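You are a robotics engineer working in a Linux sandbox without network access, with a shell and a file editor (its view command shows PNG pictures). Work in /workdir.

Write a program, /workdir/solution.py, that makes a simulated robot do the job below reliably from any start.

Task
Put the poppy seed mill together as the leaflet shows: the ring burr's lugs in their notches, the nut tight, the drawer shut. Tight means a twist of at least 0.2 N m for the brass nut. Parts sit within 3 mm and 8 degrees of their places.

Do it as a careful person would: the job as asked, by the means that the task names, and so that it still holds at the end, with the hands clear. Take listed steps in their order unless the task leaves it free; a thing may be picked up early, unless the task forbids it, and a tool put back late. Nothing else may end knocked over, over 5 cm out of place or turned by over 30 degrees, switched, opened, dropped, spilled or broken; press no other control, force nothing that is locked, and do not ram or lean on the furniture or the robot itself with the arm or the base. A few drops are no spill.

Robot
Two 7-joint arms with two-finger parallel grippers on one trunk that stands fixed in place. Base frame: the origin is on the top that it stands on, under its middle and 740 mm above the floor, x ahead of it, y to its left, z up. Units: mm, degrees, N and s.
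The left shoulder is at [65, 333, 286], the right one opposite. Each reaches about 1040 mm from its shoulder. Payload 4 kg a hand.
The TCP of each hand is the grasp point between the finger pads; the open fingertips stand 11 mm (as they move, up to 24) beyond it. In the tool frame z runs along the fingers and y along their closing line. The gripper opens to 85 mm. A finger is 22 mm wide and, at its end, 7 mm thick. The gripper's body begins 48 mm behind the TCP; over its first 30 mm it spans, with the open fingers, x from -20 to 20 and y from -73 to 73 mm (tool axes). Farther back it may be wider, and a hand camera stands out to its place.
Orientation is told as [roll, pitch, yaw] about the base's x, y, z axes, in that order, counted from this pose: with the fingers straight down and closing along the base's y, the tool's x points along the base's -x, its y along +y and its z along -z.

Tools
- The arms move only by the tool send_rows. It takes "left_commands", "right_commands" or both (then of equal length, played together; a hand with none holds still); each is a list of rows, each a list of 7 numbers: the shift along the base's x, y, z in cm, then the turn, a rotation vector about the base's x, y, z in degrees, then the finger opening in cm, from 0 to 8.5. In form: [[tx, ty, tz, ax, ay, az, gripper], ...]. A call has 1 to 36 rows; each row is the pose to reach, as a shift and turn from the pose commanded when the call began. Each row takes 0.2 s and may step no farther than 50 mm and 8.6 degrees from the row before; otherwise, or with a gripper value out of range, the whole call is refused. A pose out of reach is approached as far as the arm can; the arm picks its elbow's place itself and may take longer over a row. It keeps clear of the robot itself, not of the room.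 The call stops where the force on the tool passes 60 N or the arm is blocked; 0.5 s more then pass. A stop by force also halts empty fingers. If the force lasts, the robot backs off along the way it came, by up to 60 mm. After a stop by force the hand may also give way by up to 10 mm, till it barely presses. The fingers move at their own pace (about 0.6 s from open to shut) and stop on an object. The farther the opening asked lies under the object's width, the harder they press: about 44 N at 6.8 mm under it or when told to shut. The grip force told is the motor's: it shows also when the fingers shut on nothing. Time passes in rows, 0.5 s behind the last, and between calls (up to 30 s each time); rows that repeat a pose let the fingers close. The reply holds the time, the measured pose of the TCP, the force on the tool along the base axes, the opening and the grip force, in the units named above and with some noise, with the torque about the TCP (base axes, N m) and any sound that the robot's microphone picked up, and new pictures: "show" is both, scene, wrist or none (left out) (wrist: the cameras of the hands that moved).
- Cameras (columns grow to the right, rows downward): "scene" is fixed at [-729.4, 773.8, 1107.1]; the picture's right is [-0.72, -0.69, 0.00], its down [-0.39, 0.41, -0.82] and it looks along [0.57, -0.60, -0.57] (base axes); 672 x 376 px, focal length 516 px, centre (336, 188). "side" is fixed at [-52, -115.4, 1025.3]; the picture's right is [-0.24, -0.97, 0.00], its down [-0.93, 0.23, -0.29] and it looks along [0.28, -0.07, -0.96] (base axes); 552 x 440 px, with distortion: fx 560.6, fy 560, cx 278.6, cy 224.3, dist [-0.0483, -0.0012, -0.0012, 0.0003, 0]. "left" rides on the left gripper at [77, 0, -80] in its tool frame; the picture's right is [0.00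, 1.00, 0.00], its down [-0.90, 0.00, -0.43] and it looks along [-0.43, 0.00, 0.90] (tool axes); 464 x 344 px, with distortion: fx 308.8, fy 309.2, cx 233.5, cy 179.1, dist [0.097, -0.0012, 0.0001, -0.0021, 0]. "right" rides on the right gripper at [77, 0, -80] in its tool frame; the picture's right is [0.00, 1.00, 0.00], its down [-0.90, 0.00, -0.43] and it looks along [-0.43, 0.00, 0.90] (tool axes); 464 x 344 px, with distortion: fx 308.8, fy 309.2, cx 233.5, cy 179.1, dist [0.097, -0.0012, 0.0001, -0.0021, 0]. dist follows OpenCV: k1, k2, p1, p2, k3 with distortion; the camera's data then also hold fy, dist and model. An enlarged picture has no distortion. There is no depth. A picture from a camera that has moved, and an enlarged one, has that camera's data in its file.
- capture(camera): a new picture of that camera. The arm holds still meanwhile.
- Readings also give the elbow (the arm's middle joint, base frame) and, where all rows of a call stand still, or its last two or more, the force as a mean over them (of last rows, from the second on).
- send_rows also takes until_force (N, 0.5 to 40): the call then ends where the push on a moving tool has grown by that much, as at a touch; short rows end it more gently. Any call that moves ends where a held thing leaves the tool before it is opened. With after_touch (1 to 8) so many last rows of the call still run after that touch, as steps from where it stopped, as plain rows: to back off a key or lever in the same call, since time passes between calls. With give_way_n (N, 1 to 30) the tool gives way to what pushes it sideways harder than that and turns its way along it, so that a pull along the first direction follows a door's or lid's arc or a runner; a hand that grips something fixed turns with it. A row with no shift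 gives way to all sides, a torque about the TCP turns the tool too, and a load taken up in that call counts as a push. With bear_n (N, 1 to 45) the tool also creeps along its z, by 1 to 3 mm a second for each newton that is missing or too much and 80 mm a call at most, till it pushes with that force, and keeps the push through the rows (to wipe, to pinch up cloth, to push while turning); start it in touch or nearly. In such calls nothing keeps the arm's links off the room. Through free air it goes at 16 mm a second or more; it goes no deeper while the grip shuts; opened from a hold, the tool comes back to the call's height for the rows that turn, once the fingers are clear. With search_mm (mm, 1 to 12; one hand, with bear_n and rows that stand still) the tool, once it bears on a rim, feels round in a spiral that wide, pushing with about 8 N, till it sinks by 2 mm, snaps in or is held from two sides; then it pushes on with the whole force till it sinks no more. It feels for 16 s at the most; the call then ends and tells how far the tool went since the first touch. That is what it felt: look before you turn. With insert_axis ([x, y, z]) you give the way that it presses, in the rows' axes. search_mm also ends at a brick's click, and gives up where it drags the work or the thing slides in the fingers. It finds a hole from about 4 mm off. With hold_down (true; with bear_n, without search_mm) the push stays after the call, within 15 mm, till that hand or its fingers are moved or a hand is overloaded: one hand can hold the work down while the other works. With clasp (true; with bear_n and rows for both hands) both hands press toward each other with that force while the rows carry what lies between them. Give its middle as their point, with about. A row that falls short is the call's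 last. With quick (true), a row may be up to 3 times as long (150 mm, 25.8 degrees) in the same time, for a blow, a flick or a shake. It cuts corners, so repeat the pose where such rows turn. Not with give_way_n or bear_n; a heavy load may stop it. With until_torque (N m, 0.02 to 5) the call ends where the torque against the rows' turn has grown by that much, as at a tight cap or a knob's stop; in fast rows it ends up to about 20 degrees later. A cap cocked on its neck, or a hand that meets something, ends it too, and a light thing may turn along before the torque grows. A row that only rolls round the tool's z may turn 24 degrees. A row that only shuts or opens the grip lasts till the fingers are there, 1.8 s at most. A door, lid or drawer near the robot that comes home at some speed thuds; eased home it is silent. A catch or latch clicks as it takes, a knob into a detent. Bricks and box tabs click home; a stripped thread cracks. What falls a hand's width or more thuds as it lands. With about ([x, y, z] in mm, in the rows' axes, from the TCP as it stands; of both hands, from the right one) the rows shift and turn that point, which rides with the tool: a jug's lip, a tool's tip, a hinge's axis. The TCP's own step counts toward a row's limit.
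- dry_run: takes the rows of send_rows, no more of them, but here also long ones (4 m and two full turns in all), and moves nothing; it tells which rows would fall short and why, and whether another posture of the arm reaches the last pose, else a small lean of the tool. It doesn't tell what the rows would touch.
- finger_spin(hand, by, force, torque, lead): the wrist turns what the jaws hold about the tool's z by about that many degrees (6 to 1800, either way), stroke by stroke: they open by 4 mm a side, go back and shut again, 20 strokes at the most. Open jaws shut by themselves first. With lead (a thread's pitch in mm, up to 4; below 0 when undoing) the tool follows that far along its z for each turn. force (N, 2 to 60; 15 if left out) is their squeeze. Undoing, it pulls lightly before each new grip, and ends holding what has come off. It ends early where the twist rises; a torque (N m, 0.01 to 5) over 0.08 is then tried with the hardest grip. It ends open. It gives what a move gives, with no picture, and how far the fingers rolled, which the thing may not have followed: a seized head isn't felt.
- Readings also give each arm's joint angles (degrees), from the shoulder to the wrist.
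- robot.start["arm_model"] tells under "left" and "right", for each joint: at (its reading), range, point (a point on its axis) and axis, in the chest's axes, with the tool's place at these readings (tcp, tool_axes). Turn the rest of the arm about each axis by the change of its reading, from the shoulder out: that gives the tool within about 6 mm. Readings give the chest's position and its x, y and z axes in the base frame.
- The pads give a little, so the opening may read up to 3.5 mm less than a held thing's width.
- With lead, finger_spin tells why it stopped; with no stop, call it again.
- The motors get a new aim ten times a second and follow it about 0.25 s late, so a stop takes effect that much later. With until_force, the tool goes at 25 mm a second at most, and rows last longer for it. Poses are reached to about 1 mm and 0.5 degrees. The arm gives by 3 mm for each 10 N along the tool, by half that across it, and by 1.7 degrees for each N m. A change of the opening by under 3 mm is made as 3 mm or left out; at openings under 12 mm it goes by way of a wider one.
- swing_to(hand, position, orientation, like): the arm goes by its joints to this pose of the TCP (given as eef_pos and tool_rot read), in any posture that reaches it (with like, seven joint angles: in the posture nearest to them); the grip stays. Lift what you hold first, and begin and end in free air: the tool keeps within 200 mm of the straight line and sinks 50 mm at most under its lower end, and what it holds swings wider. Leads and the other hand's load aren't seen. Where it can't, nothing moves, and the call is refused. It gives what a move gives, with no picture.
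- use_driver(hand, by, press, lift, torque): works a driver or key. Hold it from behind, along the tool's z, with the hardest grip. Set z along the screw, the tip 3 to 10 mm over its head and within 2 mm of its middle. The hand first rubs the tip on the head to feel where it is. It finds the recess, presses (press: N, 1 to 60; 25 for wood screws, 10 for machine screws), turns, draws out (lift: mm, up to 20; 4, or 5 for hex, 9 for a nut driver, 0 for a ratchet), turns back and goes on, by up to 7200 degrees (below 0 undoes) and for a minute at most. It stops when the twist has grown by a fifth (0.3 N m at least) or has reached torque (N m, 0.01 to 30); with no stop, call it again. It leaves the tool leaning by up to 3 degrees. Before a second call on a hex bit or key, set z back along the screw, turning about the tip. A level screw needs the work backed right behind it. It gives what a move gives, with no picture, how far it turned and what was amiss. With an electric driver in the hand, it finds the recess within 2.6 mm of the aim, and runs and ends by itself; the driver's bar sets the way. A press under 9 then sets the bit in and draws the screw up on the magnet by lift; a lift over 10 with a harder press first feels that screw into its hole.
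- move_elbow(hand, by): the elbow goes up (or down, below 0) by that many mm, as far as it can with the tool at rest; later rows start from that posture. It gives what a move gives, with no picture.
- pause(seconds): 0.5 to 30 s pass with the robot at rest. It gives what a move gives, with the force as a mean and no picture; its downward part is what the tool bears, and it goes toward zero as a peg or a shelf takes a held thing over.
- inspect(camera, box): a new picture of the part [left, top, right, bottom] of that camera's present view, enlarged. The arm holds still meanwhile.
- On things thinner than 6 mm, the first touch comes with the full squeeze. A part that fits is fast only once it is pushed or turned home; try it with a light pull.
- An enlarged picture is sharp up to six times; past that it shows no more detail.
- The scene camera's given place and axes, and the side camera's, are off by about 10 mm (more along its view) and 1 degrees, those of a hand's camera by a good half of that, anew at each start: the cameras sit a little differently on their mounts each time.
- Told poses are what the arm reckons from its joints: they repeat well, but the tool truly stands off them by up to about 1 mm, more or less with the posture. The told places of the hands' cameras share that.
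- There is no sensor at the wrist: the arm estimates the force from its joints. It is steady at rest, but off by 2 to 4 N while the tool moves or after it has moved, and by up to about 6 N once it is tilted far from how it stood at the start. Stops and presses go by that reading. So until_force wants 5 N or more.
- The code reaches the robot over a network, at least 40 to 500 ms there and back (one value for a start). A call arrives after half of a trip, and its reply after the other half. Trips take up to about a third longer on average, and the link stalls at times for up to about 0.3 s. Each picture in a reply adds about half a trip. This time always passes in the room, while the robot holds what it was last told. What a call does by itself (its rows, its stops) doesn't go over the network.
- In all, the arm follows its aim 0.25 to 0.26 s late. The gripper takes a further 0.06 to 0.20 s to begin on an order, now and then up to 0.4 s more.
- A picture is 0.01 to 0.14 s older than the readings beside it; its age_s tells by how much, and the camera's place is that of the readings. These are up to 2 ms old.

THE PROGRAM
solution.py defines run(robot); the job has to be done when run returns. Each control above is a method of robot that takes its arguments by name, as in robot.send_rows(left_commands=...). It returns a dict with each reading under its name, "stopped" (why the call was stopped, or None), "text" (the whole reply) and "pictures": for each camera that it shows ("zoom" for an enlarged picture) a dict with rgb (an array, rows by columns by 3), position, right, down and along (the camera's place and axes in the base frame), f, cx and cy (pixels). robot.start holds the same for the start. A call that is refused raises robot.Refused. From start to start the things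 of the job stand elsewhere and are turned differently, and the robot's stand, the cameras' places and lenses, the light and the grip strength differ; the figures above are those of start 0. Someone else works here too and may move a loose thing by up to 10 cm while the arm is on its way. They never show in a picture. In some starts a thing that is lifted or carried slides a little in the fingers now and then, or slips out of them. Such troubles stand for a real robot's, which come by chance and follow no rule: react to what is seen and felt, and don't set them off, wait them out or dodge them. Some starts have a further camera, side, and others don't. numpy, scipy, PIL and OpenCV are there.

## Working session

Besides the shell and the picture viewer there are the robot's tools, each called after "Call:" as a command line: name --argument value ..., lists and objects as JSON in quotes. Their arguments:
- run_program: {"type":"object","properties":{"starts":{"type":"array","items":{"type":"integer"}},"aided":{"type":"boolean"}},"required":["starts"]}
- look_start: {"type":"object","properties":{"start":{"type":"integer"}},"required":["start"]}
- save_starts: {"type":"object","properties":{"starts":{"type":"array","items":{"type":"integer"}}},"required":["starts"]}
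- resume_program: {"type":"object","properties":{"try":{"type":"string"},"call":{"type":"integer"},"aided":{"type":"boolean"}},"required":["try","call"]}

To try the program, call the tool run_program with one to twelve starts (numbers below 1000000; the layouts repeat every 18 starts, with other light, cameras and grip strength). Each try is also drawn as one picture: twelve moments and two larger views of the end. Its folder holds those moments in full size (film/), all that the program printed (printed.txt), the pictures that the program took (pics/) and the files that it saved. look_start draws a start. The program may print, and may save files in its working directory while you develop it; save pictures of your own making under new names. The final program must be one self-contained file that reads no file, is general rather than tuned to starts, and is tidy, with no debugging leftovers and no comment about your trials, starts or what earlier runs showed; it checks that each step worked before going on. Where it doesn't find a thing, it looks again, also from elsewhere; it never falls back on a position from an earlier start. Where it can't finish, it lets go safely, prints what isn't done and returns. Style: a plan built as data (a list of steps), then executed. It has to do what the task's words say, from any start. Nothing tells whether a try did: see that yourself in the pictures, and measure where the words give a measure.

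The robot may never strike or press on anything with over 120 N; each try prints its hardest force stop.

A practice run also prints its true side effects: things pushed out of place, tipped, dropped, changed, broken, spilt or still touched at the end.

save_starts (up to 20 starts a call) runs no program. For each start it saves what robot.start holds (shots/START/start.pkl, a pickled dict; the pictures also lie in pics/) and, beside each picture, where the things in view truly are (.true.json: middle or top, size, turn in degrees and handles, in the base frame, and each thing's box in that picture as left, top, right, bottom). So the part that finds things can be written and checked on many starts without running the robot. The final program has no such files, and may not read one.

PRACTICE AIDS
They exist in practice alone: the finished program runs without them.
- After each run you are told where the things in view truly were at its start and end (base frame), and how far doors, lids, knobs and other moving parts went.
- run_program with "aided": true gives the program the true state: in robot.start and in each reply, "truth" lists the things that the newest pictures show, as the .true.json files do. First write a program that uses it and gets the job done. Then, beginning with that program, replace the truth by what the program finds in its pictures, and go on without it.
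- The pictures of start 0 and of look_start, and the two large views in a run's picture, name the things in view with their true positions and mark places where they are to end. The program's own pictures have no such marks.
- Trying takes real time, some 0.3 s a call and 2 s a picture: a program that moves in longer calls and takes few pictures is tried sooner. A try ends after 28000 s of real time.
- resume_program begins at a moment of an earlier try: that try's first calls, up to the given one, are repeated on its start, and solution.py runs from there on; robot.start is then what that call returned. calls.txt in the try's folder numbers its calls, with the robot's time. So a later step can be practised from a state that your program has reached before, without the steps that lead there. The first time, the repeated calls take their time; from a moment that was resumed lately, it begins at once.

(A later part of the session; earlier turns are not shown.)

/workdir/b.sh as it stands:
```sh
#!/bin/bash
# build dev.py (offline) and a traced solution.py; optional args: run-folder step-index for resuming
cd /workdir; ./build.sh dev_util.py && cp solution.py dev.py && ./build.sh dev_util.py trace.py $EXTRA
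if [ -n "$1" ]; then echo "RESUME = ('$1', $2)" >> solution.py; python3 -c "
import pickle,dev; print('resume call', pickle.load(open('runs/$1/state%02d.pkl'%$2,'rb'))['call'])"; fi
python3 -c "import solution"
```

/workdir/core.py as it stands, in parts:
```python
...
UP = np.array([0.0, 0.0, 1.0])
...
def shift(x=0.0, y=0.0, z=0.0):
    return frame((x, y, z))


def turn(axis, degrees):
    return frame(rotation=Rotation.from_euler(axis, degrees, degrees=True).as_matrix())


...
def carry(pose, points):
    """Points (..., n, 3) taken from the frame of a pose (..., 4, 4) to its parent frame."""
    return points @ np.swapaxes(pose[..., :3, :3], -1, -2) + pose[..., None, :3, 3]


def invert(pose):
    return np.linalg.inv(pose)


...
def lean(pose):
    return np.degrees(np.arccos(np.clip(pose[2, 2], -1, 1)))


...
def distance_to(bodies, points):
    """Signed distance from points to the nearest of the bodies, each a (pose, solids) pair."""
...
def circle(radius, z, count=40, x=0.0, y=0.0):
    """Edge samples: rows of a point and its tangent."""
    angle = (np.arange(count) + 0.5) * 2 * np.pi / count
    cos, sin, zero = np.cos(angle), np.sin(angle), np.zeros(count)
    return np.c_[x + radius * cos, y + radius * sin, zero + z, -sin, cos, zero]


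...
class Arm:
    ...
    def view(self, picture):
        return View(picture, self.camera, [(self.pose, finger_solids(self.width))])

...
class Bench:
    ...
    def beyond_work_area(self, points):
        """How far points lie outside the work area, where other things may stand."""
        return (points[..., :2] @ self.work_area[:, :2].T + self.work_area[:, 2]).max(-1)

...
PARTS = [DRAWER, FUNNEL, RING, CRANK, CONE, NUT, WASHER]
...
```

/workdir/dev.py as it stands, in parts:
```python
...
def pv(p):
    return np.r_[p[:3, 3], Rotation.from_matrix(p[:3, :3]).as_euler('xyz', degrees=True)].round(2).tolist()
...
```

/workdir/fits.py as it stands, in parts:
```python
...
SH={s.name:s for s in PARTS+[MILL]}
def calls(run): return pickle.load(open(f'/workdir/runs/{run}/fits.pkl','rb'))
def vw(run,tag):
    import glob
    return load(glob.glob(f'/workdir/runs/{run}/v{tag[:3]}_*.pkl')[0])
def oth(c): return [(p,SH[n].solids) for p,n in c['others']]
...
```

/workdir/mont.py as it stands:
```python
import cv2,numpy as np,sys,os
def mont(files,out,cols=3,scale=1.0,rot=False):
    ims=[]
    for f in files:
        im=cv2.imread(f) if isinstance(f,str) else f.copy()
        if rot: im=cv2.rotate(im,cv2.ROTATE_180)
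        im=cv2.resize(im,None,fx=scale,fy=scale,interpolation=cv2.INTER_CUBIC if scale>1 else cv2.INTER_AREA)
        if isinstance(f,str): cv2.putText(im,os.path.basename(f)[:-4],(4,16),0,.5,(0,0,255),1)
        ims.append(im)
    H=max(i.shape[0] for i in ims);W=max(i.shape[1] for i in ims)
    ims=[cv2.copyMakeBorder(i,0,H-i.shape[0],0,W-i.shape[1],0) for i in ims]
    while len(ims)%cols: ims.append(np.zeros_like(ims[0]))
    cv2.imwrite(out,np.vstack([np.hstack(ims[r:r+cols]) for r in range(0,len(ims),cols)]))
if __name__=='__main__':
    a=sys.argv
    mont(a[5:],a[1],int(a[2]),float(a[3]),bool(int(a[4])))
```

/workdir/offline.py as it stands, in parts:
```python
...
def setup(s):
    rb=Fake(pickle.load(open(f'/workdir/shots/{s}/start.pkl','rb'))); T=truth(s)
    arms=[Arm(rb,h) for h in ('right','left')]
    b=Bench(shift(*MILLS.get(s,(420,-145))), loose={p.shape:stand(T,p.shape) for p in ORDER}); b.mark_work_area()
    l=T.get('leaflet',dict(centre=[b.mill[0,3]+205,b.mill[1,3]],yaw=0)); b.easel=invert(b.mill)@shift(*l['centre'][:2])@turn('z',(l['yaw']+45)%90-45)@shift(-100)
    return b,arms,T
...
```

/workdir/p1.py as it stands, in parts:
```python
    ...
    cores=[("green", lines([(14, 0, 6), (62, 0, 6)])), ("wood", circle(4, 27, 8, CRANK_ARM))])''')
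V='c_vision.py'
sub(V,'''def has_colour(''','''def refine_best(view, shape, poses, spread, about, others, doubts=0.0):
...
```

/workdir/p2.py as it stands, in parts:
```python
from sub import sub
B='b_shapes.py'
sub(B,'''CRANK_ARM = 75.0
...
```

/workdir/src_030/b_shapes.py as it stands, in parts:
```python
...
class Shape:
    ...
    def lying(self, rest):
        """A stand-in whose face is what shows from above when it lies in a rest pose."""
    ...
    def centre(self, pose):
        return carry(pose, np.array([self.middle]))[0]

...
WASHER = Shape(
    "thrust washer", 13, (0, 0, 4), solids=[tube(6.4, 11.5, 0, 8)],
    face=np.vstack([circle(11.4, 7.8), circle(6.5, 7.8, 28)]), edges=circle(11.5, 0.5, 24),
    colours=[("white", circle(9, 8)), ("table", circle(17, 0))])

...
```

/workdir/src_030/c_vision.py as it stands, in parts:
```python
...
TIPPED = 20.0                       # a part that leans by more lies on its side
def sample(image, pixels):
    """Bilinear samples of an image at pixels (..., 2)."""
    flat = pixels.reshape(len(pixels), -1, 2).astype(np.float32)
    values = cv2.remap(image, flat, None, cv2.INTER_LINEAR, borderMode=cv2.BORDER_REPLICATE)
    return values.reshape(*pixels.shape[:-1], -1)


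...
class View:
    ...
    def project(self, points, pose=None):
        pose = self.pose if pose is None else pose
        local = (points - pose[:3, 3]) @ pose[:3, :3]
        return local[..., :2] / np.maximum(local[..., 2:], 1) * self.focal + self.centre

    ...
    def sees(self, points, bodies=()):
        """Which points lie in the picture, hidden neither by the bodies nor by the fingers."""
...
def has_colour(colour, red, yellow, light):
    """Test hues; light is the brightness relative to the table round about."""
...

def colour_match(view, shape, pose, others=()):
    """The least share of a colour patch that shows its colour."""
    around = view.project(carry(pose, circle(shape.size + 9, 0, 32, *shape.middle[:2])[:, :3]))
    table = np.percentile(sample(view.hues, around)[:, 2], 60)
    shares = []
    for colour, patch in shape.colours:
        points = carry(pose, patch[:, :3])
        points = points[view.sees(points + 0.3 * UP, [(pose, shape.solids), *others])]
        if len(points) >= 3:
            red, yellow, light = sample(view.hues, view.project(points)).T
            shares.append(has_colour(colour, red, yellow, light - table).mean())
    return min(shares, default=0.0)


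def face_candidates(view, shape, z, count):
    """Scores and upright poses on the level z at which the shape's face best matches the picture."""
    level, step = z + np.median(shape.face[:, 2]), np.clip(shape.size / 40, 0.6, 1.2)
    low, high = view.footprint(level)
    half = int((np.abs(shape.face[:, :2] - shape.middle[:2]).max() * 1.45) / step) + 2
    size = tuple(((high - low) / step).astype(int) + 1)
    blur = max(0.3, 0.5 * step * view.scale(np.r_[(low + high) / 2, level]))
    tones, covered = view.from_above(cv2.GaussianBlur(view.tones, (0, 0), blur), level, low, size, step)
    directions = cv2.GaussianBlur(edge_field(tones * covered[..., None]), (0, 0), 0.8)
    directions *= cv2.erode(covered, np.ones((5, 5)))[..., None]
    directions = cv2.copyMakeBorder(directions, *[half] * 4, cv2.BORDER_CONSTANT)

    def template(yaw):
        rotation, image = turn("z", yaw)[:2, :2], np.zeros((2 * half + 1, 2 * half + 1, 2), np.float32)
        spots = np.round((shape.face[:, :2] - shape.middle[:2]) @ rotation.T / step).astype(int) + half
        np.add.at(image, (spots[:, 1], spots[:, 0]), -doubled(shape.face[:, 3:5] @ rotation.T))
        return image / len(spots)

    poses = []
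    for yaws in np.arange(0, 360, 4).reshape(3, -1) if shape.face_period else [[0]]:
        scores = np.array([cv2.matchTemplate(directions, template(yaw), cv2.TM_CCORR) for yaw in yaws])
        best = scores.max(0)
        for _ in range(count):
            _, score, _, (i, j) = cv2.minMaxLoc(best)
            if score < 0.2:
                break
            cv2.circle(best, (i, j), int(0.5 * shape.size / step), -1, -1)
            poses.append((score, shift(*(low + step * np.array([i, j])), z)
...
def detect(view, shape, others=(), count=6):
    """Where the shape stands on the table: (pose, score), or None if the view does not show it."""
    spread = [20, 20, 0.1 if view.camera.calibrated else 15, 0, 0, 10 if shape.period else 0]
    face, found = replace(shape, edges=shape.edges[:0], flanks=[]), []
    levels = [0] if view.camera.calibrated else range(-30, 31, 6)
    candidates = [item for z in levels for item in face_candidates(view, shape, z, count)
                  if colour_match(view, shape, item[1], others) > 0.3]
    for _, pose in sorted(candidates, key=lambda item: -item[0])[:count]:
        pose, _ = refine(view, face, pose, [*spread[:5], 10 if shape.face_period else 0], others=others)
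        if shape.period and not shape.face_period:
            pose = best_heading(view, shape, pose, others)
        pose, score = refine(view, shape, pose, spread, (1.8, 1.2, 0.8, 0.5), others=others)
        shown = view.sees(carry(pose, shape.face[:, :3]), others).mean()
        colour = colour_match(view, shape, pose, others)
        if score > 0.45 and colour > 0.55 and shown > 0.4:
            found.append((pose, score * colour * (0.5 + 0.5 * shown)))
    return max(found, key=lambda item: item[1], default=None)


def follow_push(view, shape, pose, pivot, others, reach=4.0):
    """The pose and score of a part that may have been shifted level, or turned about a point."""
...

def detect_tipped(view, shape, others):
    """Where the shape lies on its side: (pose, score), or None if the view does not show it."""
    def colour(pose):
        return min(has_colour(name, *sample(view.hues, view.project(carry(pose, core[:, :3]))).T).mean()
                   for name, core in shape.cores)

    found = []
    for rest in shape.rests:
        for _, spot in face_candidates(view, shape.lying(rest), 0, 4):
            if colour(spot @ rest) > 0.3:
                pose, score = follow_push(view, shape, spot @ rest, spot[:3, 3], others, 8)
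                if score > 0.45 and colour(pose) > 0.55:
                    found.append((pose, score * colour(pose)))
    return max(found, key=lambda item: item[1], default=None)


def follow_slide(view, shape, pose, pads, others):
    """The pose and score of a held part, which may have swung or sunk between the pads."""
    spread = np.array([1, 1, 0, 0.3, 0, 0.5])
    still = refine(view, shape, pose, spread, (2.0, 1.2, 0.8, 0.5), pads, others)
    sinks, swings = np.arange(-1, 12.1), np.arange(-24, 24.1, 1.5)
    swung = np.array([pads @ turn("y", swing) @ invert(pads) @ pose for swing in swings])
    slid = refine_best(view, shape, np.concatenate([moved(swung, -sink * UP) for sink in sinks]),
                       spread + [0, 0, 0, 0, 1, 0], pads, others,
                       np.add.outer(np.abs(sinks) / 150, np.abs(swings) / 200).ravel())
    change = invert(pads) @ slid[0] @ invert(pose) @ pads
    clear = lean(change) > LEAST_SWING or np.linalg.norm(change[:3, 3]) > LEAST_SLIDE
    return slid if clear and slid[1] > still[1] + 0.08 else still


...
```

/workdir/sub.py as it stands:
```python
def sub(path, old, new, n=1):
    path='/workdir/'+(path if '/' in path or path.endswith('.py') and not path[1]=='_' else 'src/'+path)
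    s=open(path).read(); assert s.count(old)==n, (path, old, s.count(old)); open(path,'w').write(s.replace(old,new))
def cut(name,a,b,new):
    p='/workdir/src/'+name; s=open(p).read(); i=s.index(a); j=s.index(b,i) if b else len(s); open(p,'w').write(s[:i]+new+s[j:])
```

View /workdir/v/a.png

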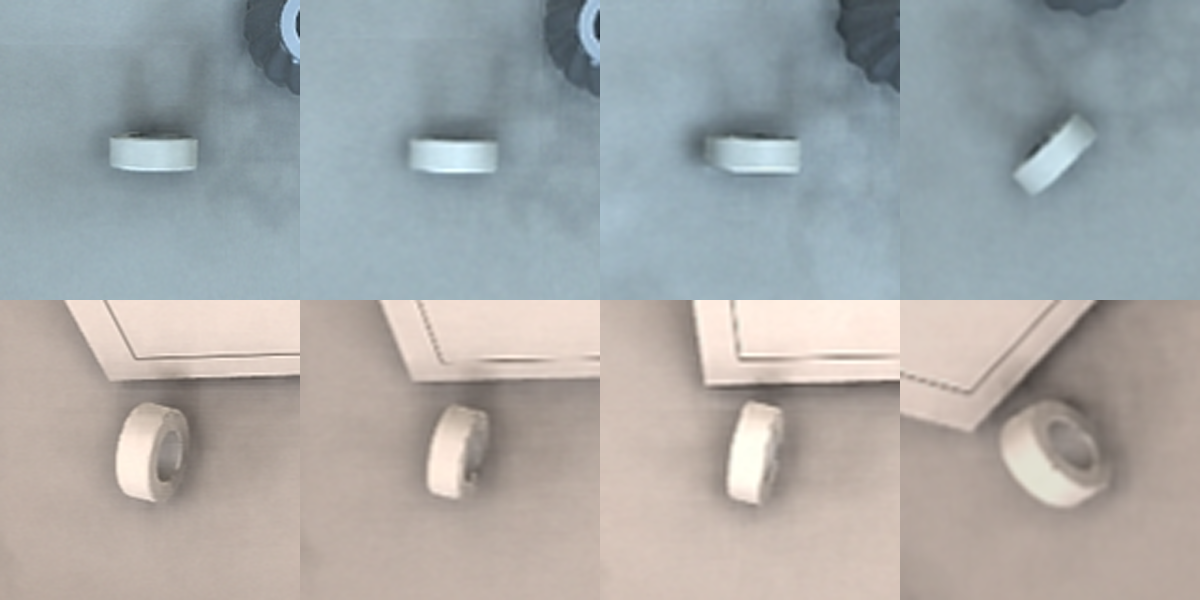

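```bash
cd /workdir && cp -r src src_034 && python3 - <<'E'
from sub import sub,cut
sub('c_vision.py','''def colour_match(view, shape, pose, others=()):
    """The least share of a colour patch that shows its colour."""
    around = view.project(carry(pose, circle(shape.size + 9, 0, 32, *shape.middle[:2])[:, :3]))
    table = np.percentile(sample(view.hues, around)[:, 2], 60)
    shares = []
    for colour, patch in shape.colours:
        points = carry(pose, patch[:, :3])
        points = points[view.sees(points + 0.3 * UP, [(pose, shape.solids), *others])]
        if len(points) >= 3:
            red, yellow, light = sample(view.hues, view.project(points)).T
            shares.append(has_colour(colour, red, yellow, light - table).mean())
    return min(shares, default=0.0)
''','''def colour_match(view, shape, pose, others=()):
    """The least share of a colour patch that shows its colour."""
    tipped = lean(pose) > TIPPED
    around = shape.centre(pose) + circle(shape.size + 9, -shape.middle[2], 32)[:, :3]
    table = np.percentile(sample(view.hues, view.project(around))[:, 2], 60)
    shares = []
    for colour, patch in shape.cores if tipped else shape.colours:
        points = carry(pose, patch[:, :3])
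        points = points[view.sees(points + 0.3 * UP, others if tipped else [(pose, shape.solids), *others])]
        if len(points) >= 3:
            red, yellow, light = sample(view.hues, view.project(points)).T
            shares.append(has_colour(colour, red, yellow, light - table).mean())
    return min(shares, default=0.0)


def credit(view, shape, pose, score, others):
    """How far to believe edges that fit with a score: the colours must suit, and the place be free."""
    face = carry(pose, shape.face[:, :3])
    shown, colour = view.sees(face, others).mean(), colour_match(view, shape, pose, others)
    if score < 0.45 or colour < 0.55 or shown < 0.4 or (distance_to(others, face) < -1).mean() > 0.15:
        return 0.0
    return score * colour * (0.5 + 0.5 * shown)


def likeliest(sightings):
    """The best of the (pose, score) pairs; None if there is none to believe."""
    return max((found for found in sightings if found and found[1] > 0), key=lambda item: item[1], default=None)
''')
sub('c_vision.py','''        shown = view.sees(carry(pose, shape.face[:, :3]), others).mean()
        colour = colour_match(view, shape, pose, others)
        if score > 0.45 and colour > 0.55 and shown > 0.4:
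            found.append((pose, score * colour * (0.5 + 0.5 * shown)))
    return max(found, key=lambda item: item[1], default=None)
''','''        found.append((pose, credit(view, shape, pose, score, others)))
    return likeliest(found)
''')
cut('c_vision.py','def detect_tipped','def follow_slide','''def detect_tipped(view, shape, others):
    """Where the shape lies on its side: (pose, score), or None if the view does not show it."""
    found = []
    for rest in shape.rests:
        candidates = [item for item in face_candidates(view, shape.lying(rest), 0, int(400 / shape.size))
                      if colour_match(view, shape, item[1] @ rest, others) > 0.3]
        for _, spot in sorted(candidates, key=lambda item: -item[0])[:8]:
            pose, score = follow_push(view, shape, spot @ rest, spot[:3, 3], others, min(shape.size / 4, 8))
            found.append((pose, credit(view, shape, pose, score, others)))
    return likeliest(found)


''')
sub('b_shapes.py','''    colours=[("white", circle(9, 8)), ("table", circle(17, 0))])''','''    colours=[("white", circle(9, 8)), ("table", circle(17, 0))], flanks=[((11.5, 0), (11.5, 8), 0)],
    rests=[shift(-4, 0, 11.5) @ turn("y", 90)], cores=[("white", circle(2, 4, 12, -9))])''')
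E
cat sub.py; ./b.sh; cat > t15.py <<'E'
from fits import *
import time
ims=[]
for run,tags,p in (('034_start385',['017','018','019','020','021'],(278,-171,11)),('034_start393',['018','019','020','021','022','023','026'],(489,15,11))):
    C=calls(run)
    for t in tags:
        v=vw(run,t); c=[c for c in C if c['view'][:3]==t and c['fn']=='detect'][0]; t0=time.time()
        r=detect(v,WASHER,oth(c)); q=detect_tipped(v,WASHER,oth(c))
        print(run,t,'was',c['result'] and round(c['result'][1],2),'now',r and (pv(r[0])[:2],round(r[1],2)),'tipped',q and (WASHER.centre(q[0]).round(1),round(q[1],2)),round(time.time()-t0,1))
E
python3 t15.py
python3 - <<'E'
import json,glob,collections,numpy as np
from offline import *
for s in range(18):
    b,arms,T=setup(s)
    print(s,[(n,int(b.beyond_work_area(np.array(t['centre']))),[int(x) for x in t['size']]) for n,t in T.items() if n not in [p.name for p in PARTS]+['leaflet']])
E
```

```text
def sub(path, old, new, n=1):
    path='/workdir/'+(path if '/' in path or path.endswith('.py') and not path[1]=='_' else 'src/'+path)
    s=open(path).read(); assert s.count(old)==n, (path, old, s.count(old)); open(path,'w').write(s.replace(old,new))
def cut(name,a,b,new):
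    p='/workdir/src/'+name; s=open(p).read(); i=s.index(a); j=s.index(b,i) if b else len(s); open(p,'w').write(s[:i]+new+s[j:])
034_start385 017 was None now None tipped (array([ 277.4, -171.2,   11.5]), np.float64(0.83)) 6.9
034_start385 018 was None now None tipped (array([ 277.4, -171.3,   11.5]), np.float64(0.84)) 13.5
034_start385 019 was None now None tipped (array([ 277.8, -170.7,   11.5]), np.float64(0.82)) 15.4
034_start385 020 was 0.67 now None tipped (array([ 277.6, -170.7,   11.5]), np.float64(0.77)) 24.3
034_start385 021 was 0.71 now None tipped (array([ 278. , -170.7,   11.5]), np.float64(0.77)) 13.2
034_start393 018 was None now None tipped (array([488.7,  14.3,  11.5]), np.float64(0.75)) 6.6
034_start393 019 was None now None tipped (array([489.3,  14. ,  11.5]), np.float64(0.71)) 11.2
034_start393 020 was None now None tipped (array([489.1,  14.2,  11.5]), np.float64(0.73)) 11.3
034_start393 021 was None now None tipped (array([ 529.8, -388.3,   11.5]), np.float64(0.52)) 19.5
034_start393 022 was 0.65 now None tipped None 11.8
034_start393 023 was None now None tipped (array([-66.8,  38.5,  11.5]), np.float64(0.64)) 11.8
034_start393 026 was 0.57 now None tipped (array([488.9,  14. ,  11.5]), np.float64(0.77)) 12.4
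0 [('sugar snowman', 79, [25, 25, 48]), ('gingerbread tree', 205, [50, 7, 80]), ('gingerbread man', 159, [49, 7, 68])]
1 []
2 [('sugar snowman', 91, [25, 25, 48])]
3 [('sugar snowman', 97, [25, 25, 48]), ('gingerbread tree', 192, [50, 7, 80]), ('gingerbread man', 187, [49, 7, 68]), ('gingerbread fence', 182, [58, 7, 38]), ('biscuit rack', 187, [68, 196, 20]), ('green gumdrop', 84, [18, 18, 17])]
4 [('gingerbread tree', 204, [50, 7, 80]), ('sugar snowman', 106, [25, 25, 48])]
5 [('sugar snowman', 88, [25, 25, 48])]
6 [('gingerbread tree', 228, [50, 7, 80]), ('sugar snowman', 125, [25, 25, 48]), ('gingerbread man', 209, [49, 7, 68]), ('biscuit rack', 209, [68, 196, 20]), ('gingerbread fence', 196, [58, 7, 38]), ('green gumdrop', 115, [18, 18, 17])]
7 [('sugar snowman', 70, [25, 25, 48]), ('gingerbread tree', 183, [50, 7, 80])]
8 [('sugar snowman', 121, [25, 25, 48])]
9 [('sugar snowman', 119, [25, 25, 48]), ('gingerbread tree', 203, [50, 7, 80]), ('gingerbread man', 208, [49, 7, 68]), ('biscuit rack', 208, [68, 196, 20]), ('gingerbread fence', 212, [58, 7, 38]), ('green gumdrop', 182, [18, 18, 17])]
10 [('sugar snowman', 99, [25, 25, 48])]
11 [('gingerbread tree', 185, [50, 7, 80]), ('gingerbread man', 166, [49, 7, 68]), ('gingerbread fence', 178, [58, 7, 38]), ('biscuit rack', 166, [68, 196, 20]), ('sugar snowman', 78, [25, 25, 48]), ('red gumdrop', 201, [18, 18, 17])]
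12 []
13 [('sugar snowman', 97, [25, 25, 48]), ('gingerbread tree', 187, [50, 7, 80]), ('gingerbread man', 183, [49, 7, 68]), ('gingerbread fence', 208, [58, 7, 38]), ('biscuit rack', 183, [68, 196, 20])]
14 [('sugar snowman', 58, [25, 25, 48]), ('gingerbread tree', 156, [50, 7, 80]), ('gingerbread man', 143, [49, 7, 68])]
15 [('sugar snowman', 76, [25, 25, 48]), ('gingerbread tree', 205, [50, 7, 80]), ('gingerbread man', 161, [49, 7, 68])]
16 [('sugar snowman', 122, [25, 25, 48])]
17 [('sugar snowman', 134, [25, 25, 48])]
```

```bash
cd /workdir && python3 - <<'E'
from sub import sub,cut
sub('c_vision.py','''    for yaws in np.arange(0, 360, 4).reshape(3, -1) if shape.face_period else [[0]]:''','''    for yaws in np.arange(0, 360, 4 if shape.size > 30 else 12).reshape(3, -1) if shape.face_period else [[0]]:''')
E
./b.sh; python3 t15.py; cat > t16.py <<'E'
from fits import *
import glob
for d in sorted(glob.glob('runs/03[0-4]_*/fits.pkl')):
    run=d.split('/')[1]; C=calls(run)
    for a,c in zip(C,C[1:]):
        if c['fn']=='follow_push' and (a['view']==c['view'] or lean(c['args'][0])>TIPPED):
            v=vw(run,c['view']); sh=SH[c['shape']]; p,s=c['result']
            print(run,c['view'],c['shape'],'detect',a['view']==c['view'] and a['result'] and round(a['result'][1],2),'push',round(s,2),'colour',round(colour_match(v,sh,p,oth(c)),2),'credit',round(credit(v,sh,p,s,oth(c)),2), 'lean',round(lean(p)))
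E
python3 t16.py
```

```text
034_start385 017 was None now None tipped (array([ 277.4, -171.2,   11.5]), np.float64(0.83)) 3.3
034_start385 018 was None now None tipped (array([ 277.4, -171.3,   11.5]), np.float64(0.84)) 5.0
034_start385 019 was None now None tipped (array([ 277.8, -170.7,   11.5]), np.float64(0.82)) 4.7
034_start385 020 was 0.67 now None tipped (array([ 277.6, -170.7,   11.5]), np.float64(0.77)) 8.2
034_start385 021 was 0.71 now None tipped (array([ 278. , -170.7,   11.5]), np.float64(0.77)) 5.6
034_start393 018 was None now None tipped (array([488.7,  14.3,  11.5]), np.float64(0.75)) 3.1
034_start393 019 was None now None tipped (array([489.3,  14. ,  11.5]), np.float64(0.71)) 4.5
034_start393 020 was None now None tipped (array([489.1,  14.2,  11.5]), np.float64(0.73)) 6.0
034_start393 021 was None now None tipped (array([488.6,  14.2,  11.5]), np.float64(0.71)) 7.6
034_start393 022 was 0.65 now None tipped None 4.9
034_start393 023 was None now None tipped None 4.5
034_start393 026 was 0.57 now None tipped (array([488.9,  14. ,  11.5]), np.float64(0.77)) 4.9
030_start368 062_r crank detect False push 0.7 colour 1.0 credit 0.7 lean 81
030_start368 063_r crank detect False push 0.7 colour 1.0 credit 0.66 lean 81
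031_start374 034_l ring burr detect 0.69 push 0.72 colour 1.0 credit 0.72 lean 0
031_start377 071_l crank detect False push 0.88 colour 1.0 credit 0.88 lean 81
031_start377 072_l crank detect False push 0.78 colour 1.0 credit 0.78 lean 81
033_start380 007_l brass funnel detect False push 0.95 colour 1.0 credit 0.87 lean 71
033_start380 008_l brass funnel detect False push 0.93 colour 1.0 credit 0.78 lean 71
034_start384 053_r brass funnel detect 0.66 push 0.93 colour 0.75 credit 0.66 lean 0
034_start385 023_l thrust washer detect None push 0.84 colour 0.97 credit 0.0 lean 0
034_start385 029_l thrust washer detect None push 0.85 colour 0.86 credit 0.0 lean 0
034_start385 035_l thrust washer detect None push 0.39 colour 0.0 credit 0.0 lean 0
034_start385 043_l thrust washer detect 0.49 push 0.55 colour 0.88 credit 0.49 lean 0
034_start385 075_r thrust washer detect None push 0.38 colour 0.0 credit 0.0 lean 0
034_start385 097_l thrust washer detect 0.41 push 0.47 colour 0.88 credit 0.41 lean 0
034_start385 119_l thrust washer detect None push 0.33 colour 0.0 credit 0.0 lean 0
034_start385 138_r thrust washer detect None push 0.4 colour 0.0 credit 0.0 lean 0
034_start393 038_l thrust washer detect 0.46 push 0.75 colour 0.83 credit 0.0 lean 0
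034_start393 045_l thrust washer detect None push 0.47 colour 0.0 credit 0.0 lean 0
034_start393 067_l thrust washer detect None push 0.9 colour 0.92 credit 0.0 lean 0
034_start393 071_l thrust washer detect None push 0.42 colour 0.0 credit 0.0 lean 0
034_start393 093_l thrust washer detect None push 0.82 colour 0.89 credit 0.0 lean 0
034_start393 097_l thrust washer detect None push 0.8 colour 0.94 credit 0.0 lean 0
034_start395 065_l seed drawer detect 0.68 push 0.62 colour 0.62 credit 0.39 lean 0
```

```bash
cd /workdir && grep -B3 "gone from" runs/02[89]*/log.txt runs/03[014]*/log.txt | grep -v '385\|393' | grep 'detect\|gone' | cut -c1-190 | head -40; grep -h '^!!' runs/03[014]*/log.txt | sed 's/!! #[0-9]* t[0-9]* //; s/stopped (.*hand)://; s/; the commanded.*//' | sed 's/left arm\|right arm/arm/' | sort | uniq -c | sort -rn | head -50
```

```text
runs/028_start180/log.txt-  detect 072_l seed drawer None
runs/028_start180/log.txt-  detect 073_l seed drawer None
runs/028_start180/log.txt:!! #344 t969 put the drawer in its opening: the seed drawer is gone from its place
runs/028_start180/log.txt-  detect 081_r seed drawer None
runs/028_start180/log.txt-  detect 082_r seed drawer None
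runs/028_start180/log.txt:!! #387 t1084 put the drawer in its opening: the seed drawer is gone from its place
runs/028_start182/log.txt-  detect 049_r seed drawer ([445.8, -100.3, -0.0, 177.1], np.float64(0.34))
runs/028_start182/log.txt-  detect 049_r brass nut None
runs/028_start182/log.txt-  detect 050_r brass nut None
runs/028_start182/log.txt:!! #218 t468 put the nut on the thread: the brass nut is gone from its place
runs/028_start183/log.txt-  detect 040_r seed drawer None
runs/028_start183/log.txt-  detect 040_r brass funnel ([431.3, 70.7, -0.0, 0.0], np.float64(0.7))
runs/028_start183/log.txt-  detect 041_r brass funnel None
runs/028_start183/log.txt:!! #199 t404 set the funnel on the ring burr: the brass funnel is gone from its place
runs/028_start186/log.txt-  detect 071_r seed drawer None
runs/028_start186/log.txt-  detect 072_r seed drawer None
runs/028_start186/log.txt:!! #326 t979 put the drawer in its opening: the seed drawer is gone from its place
runs/028_start187/log.txt-  detect 080_l crank None
runs/028_start187/log.txt-  detect 080_l brass nut ([141.3, -210.0, -0.0, 0.0], np.float64(0.9))
runs/028_start187/log.txt-  detect 081_l crank None
runs/028_start187/log.txt:!! #360 t699 put the crank on the shaft's hexagon: the crank is gone from its place
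runs/028_start187/log.txt-  detect 104_l brass nut ([141.5, -209.5, -0.0, 0.0], np.float64(0.83))
runs/028_start187/log.txt-  detect 104_l crank None
runs/028_start187/log.txt-  detect 105_l crank None
runs/028_start187/log.txt:!! #477 t950 put the crank on the shaft's hexagon: the crank is gone from its place
runs/028_start187/log.txt-  detect 123_l brass nut ([141.3, -209.3, -0.0, 0.0], np.float64(0.65))
runs/028_start187/log.txt-  detect 123_l crank None
runs/028_start187/log.txt-  detect 124_l crank None
runs/028_start187/log.txt:!! #572 t1161 put the crank on the shaft's hexagon: the crank is gone from its place
runs/028_start187/log.txt-  detect 142_l brass nut ([141.7, -209.5, 0.0, 0.0], np.float64(0.68))
runs/028_start187/log.txt-  detect 142_l crank None
runs/028_start187/log.txt-  detect 143_l crank None
runs/028_start187/log.txt:!! #667 t1383 put the crank on the shaft's hexagon: the crank is gone from its place
runs/028_start187/log.txt-  detect 161_l brass nut ([141.3, -209.4, 0.0, 0.0], np.float64(0.69))
runs/028_start187/log.txt-  detect 161_l crank None
runs/028_start187/log.txt-  detect 162_l crank None
runs/028_start187/log.txt:!! #762 t1595 put the crank on the shaft's hexagon: the crank is gone from its place
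runs/028_start187/log.txt-  detect 180_l brass nut None
runs/028_start187/log.txt-  detect 180_l crank None
runs/028_start187/log.txt-  detect 181_l crank None
     31 The mill is put together.
     12 put the nut on the thread: there is no room to grasp the brass nut
      8 put the thrust washer on the shaft: the thrust washer has slid in the fingers
      7 put the thrust washer on the shaft: the thrust washer is gone from its place
      7 put the drawer in its opening: the seed drawer has slid in the fingers
      5 put the thrust washer on the shaft: the crank stood elsewhere
      3 set the ring burr's lugs in their notches: the ring burr does not go in
      3 put the drawer in its opening: the seed drawer slipped out of the fingers
      3 put the drawer in its opening: the fingers did not get round the seed drawer
      2 set the funnel on the ring burr: the brass funnel has slid in the fingers
      2 set the funnel on the ring burr: the brass funnel does not go in
      2 put the thrust washer on the shaft: the thrust washer is not in sight
      2 put the thrust washer on the shaft: the fingers shut on something else than the thrust washer
      2 put the thrust washer on the shaft: the arm was stopped:  the held thing left the tool
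      2 put the drawer in its opening: the seed drawer stood elsewhere
      2 put the crank on the shaft's hexagon: the crank slipped out of the fingers
      2 put the cone burr on the shaft: the fingers shut on something else than the cone burr
      2 put the cone burr on the shaft: the cone burr stood elsewhere
      2 Not done: put the thrust washer on the shaft; put the cone burr on the shaft; set the ring burr's lugs in their notches; set the funnel on the ring burr; put the crank on the shaft's hexagon; put the nut on the thread; screw the nut tight; put the drawer in its opening; push the drawer shut.
      2 Not done: put the nut on the thread; screw the nut tight; put the drawer in its opening; push the drawer shut.
      1 set the ring burr's lugs in their notches: the ring burr slipped out of the fingers
      1 set the ring burr's lugs in their notches: the ring burr has slid in the fingers
      1 set the ring burr's lugs in their notches: the fingers did not get round the ring burr
      1 set the ring burr's lugs in their notches: the arm was stopped: stopped in row 7 (right hand): the held thing left the tool
      1 set the ring burr's lugs in their notches: the arm was stopped: stopped in row 7 (left hand): the held thing left the tool
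      1 set the ring burr's lugs in their notches: the arm was stopped: stopped in row 3 (left hand): the held thing left the tool
      1 set the funnel on the ring burr: the fingers shut on something else than the brass funnel
      1 set the funnel on the ring burr: the crank stood elsewhere
      1 set the funnel on the ring burr: the arm was stopped: stopped in row 7 (right hand): the held thing left the tool
      1 set the funnel on the ring burr: the arm was stopped: stopped in row 7 (left hand): the held thing left the tool
      1 put the nut on the thread: the brass nut is not in sight
      1 put the nut on the thread: the brass nut has slid in the fingers
      1 put the nut on the thread: the arm was stopped: stopped in row 8 (left hand): the held thing left the tool
      1 put the drawer in its opening: the seed drawer is not on its seat
      1 put the crank on the shaft's hexagon: the crank has slid in the fingers
      1 put the crank on the shaft's hexagon: the arm was stopped: stopped in row 6 (left hand): the held thing left the tool
      1 put the crank on the shaft's hexagon: the arm was stopped:  the held thing left the tool
      1 put the cone burr on the shaft: the crank stood elsewhere
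      1 put the cone burr on the shaft: the cone burr slipped out of the fingers
      1 put the cone burr on the shaft: the cone burr is not in sight
      1 put the cone burr on the shaft: the cone burr has slid in the fingers
      1 put the cone burr on the shaft: the arm was stopped:  the held thing left the tool
      1 Not done: put the cone burr on the shaft; set the ring burr's lugs in their notches; set the funnel on the ring burr; put the crank on the shaft's hexagon; put the nut on the thread; screw the nut tight; put the drawer in its opening; push the drawer shut.
```

```bash
cd /workdir && cat > t17.py <<'E'
from fits import *
for run,t,name in (('028_start180','073','seed drawer'),('028_start180','082','seed drawer'),('028_start182','050','brass nut'),('028_start183','041','brass funnel'),('028_start186','072','seed drawer')):
    C=calls(run); sh=SH[name]; c=[c for c in C if c['view'][:3]==t][0]
    prev=[d for d in C if d['shape']==name and d['result'] and d['view']<c['view'] and d['fn']=='detect' and d['result'][1]>.5][-1]
    v=vw(run,t); e=prev['result'][0]; p,s=follow_push(v,sh,e,sh.centre(e),oth(c)); r=detect(v,sh,oth(c))
    print(run,t,name,'detect now',r and round(r[1],2),'push',round(s,2),pv(invert(e)@p),'colour',colour_match(v,sh,p,oth(c)),'credit',credit(v,sh,p,s,oth(c)))
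E
python3 t17.py; python3 fits.py 028_start180 3 0.45 073 082 028_start183:041 028_start186:072 028_start182:050 034_start385:043
```

```text
028_start180 073 seed drawer detect now 0.95 push 0.96 [0.44, -2.93, 0.03, 0.0, 0.0, 0.42] colour 1.0 credit 0.9550754106997171
028_start180 082 seed drawer detect now 0.58 push 0.93 [1.37, 2.91, -0.17, 0.0, 0.0, -0.32] colour 0.625 credit 0.5805840305818455
028_start182 050 brass nut detect now None push 0.96 [0.32, -1.41, 0.02, 0.0, 0.0, 0.0] colour 0.0 credit 0.0
028_start183 041 brass funnel detect now None push 0.86 [-0.12, 0.26, 0.0, 0.0, 0.0, 0.0] colour 1.0 credit 0.0
028_start186 072 seed drawer detect now 0.94 push 0.94 [0.79, -2.05, -0.09, 0.0, 0.0, -0.43] colour 1.0 credit 0.944357267039873
```

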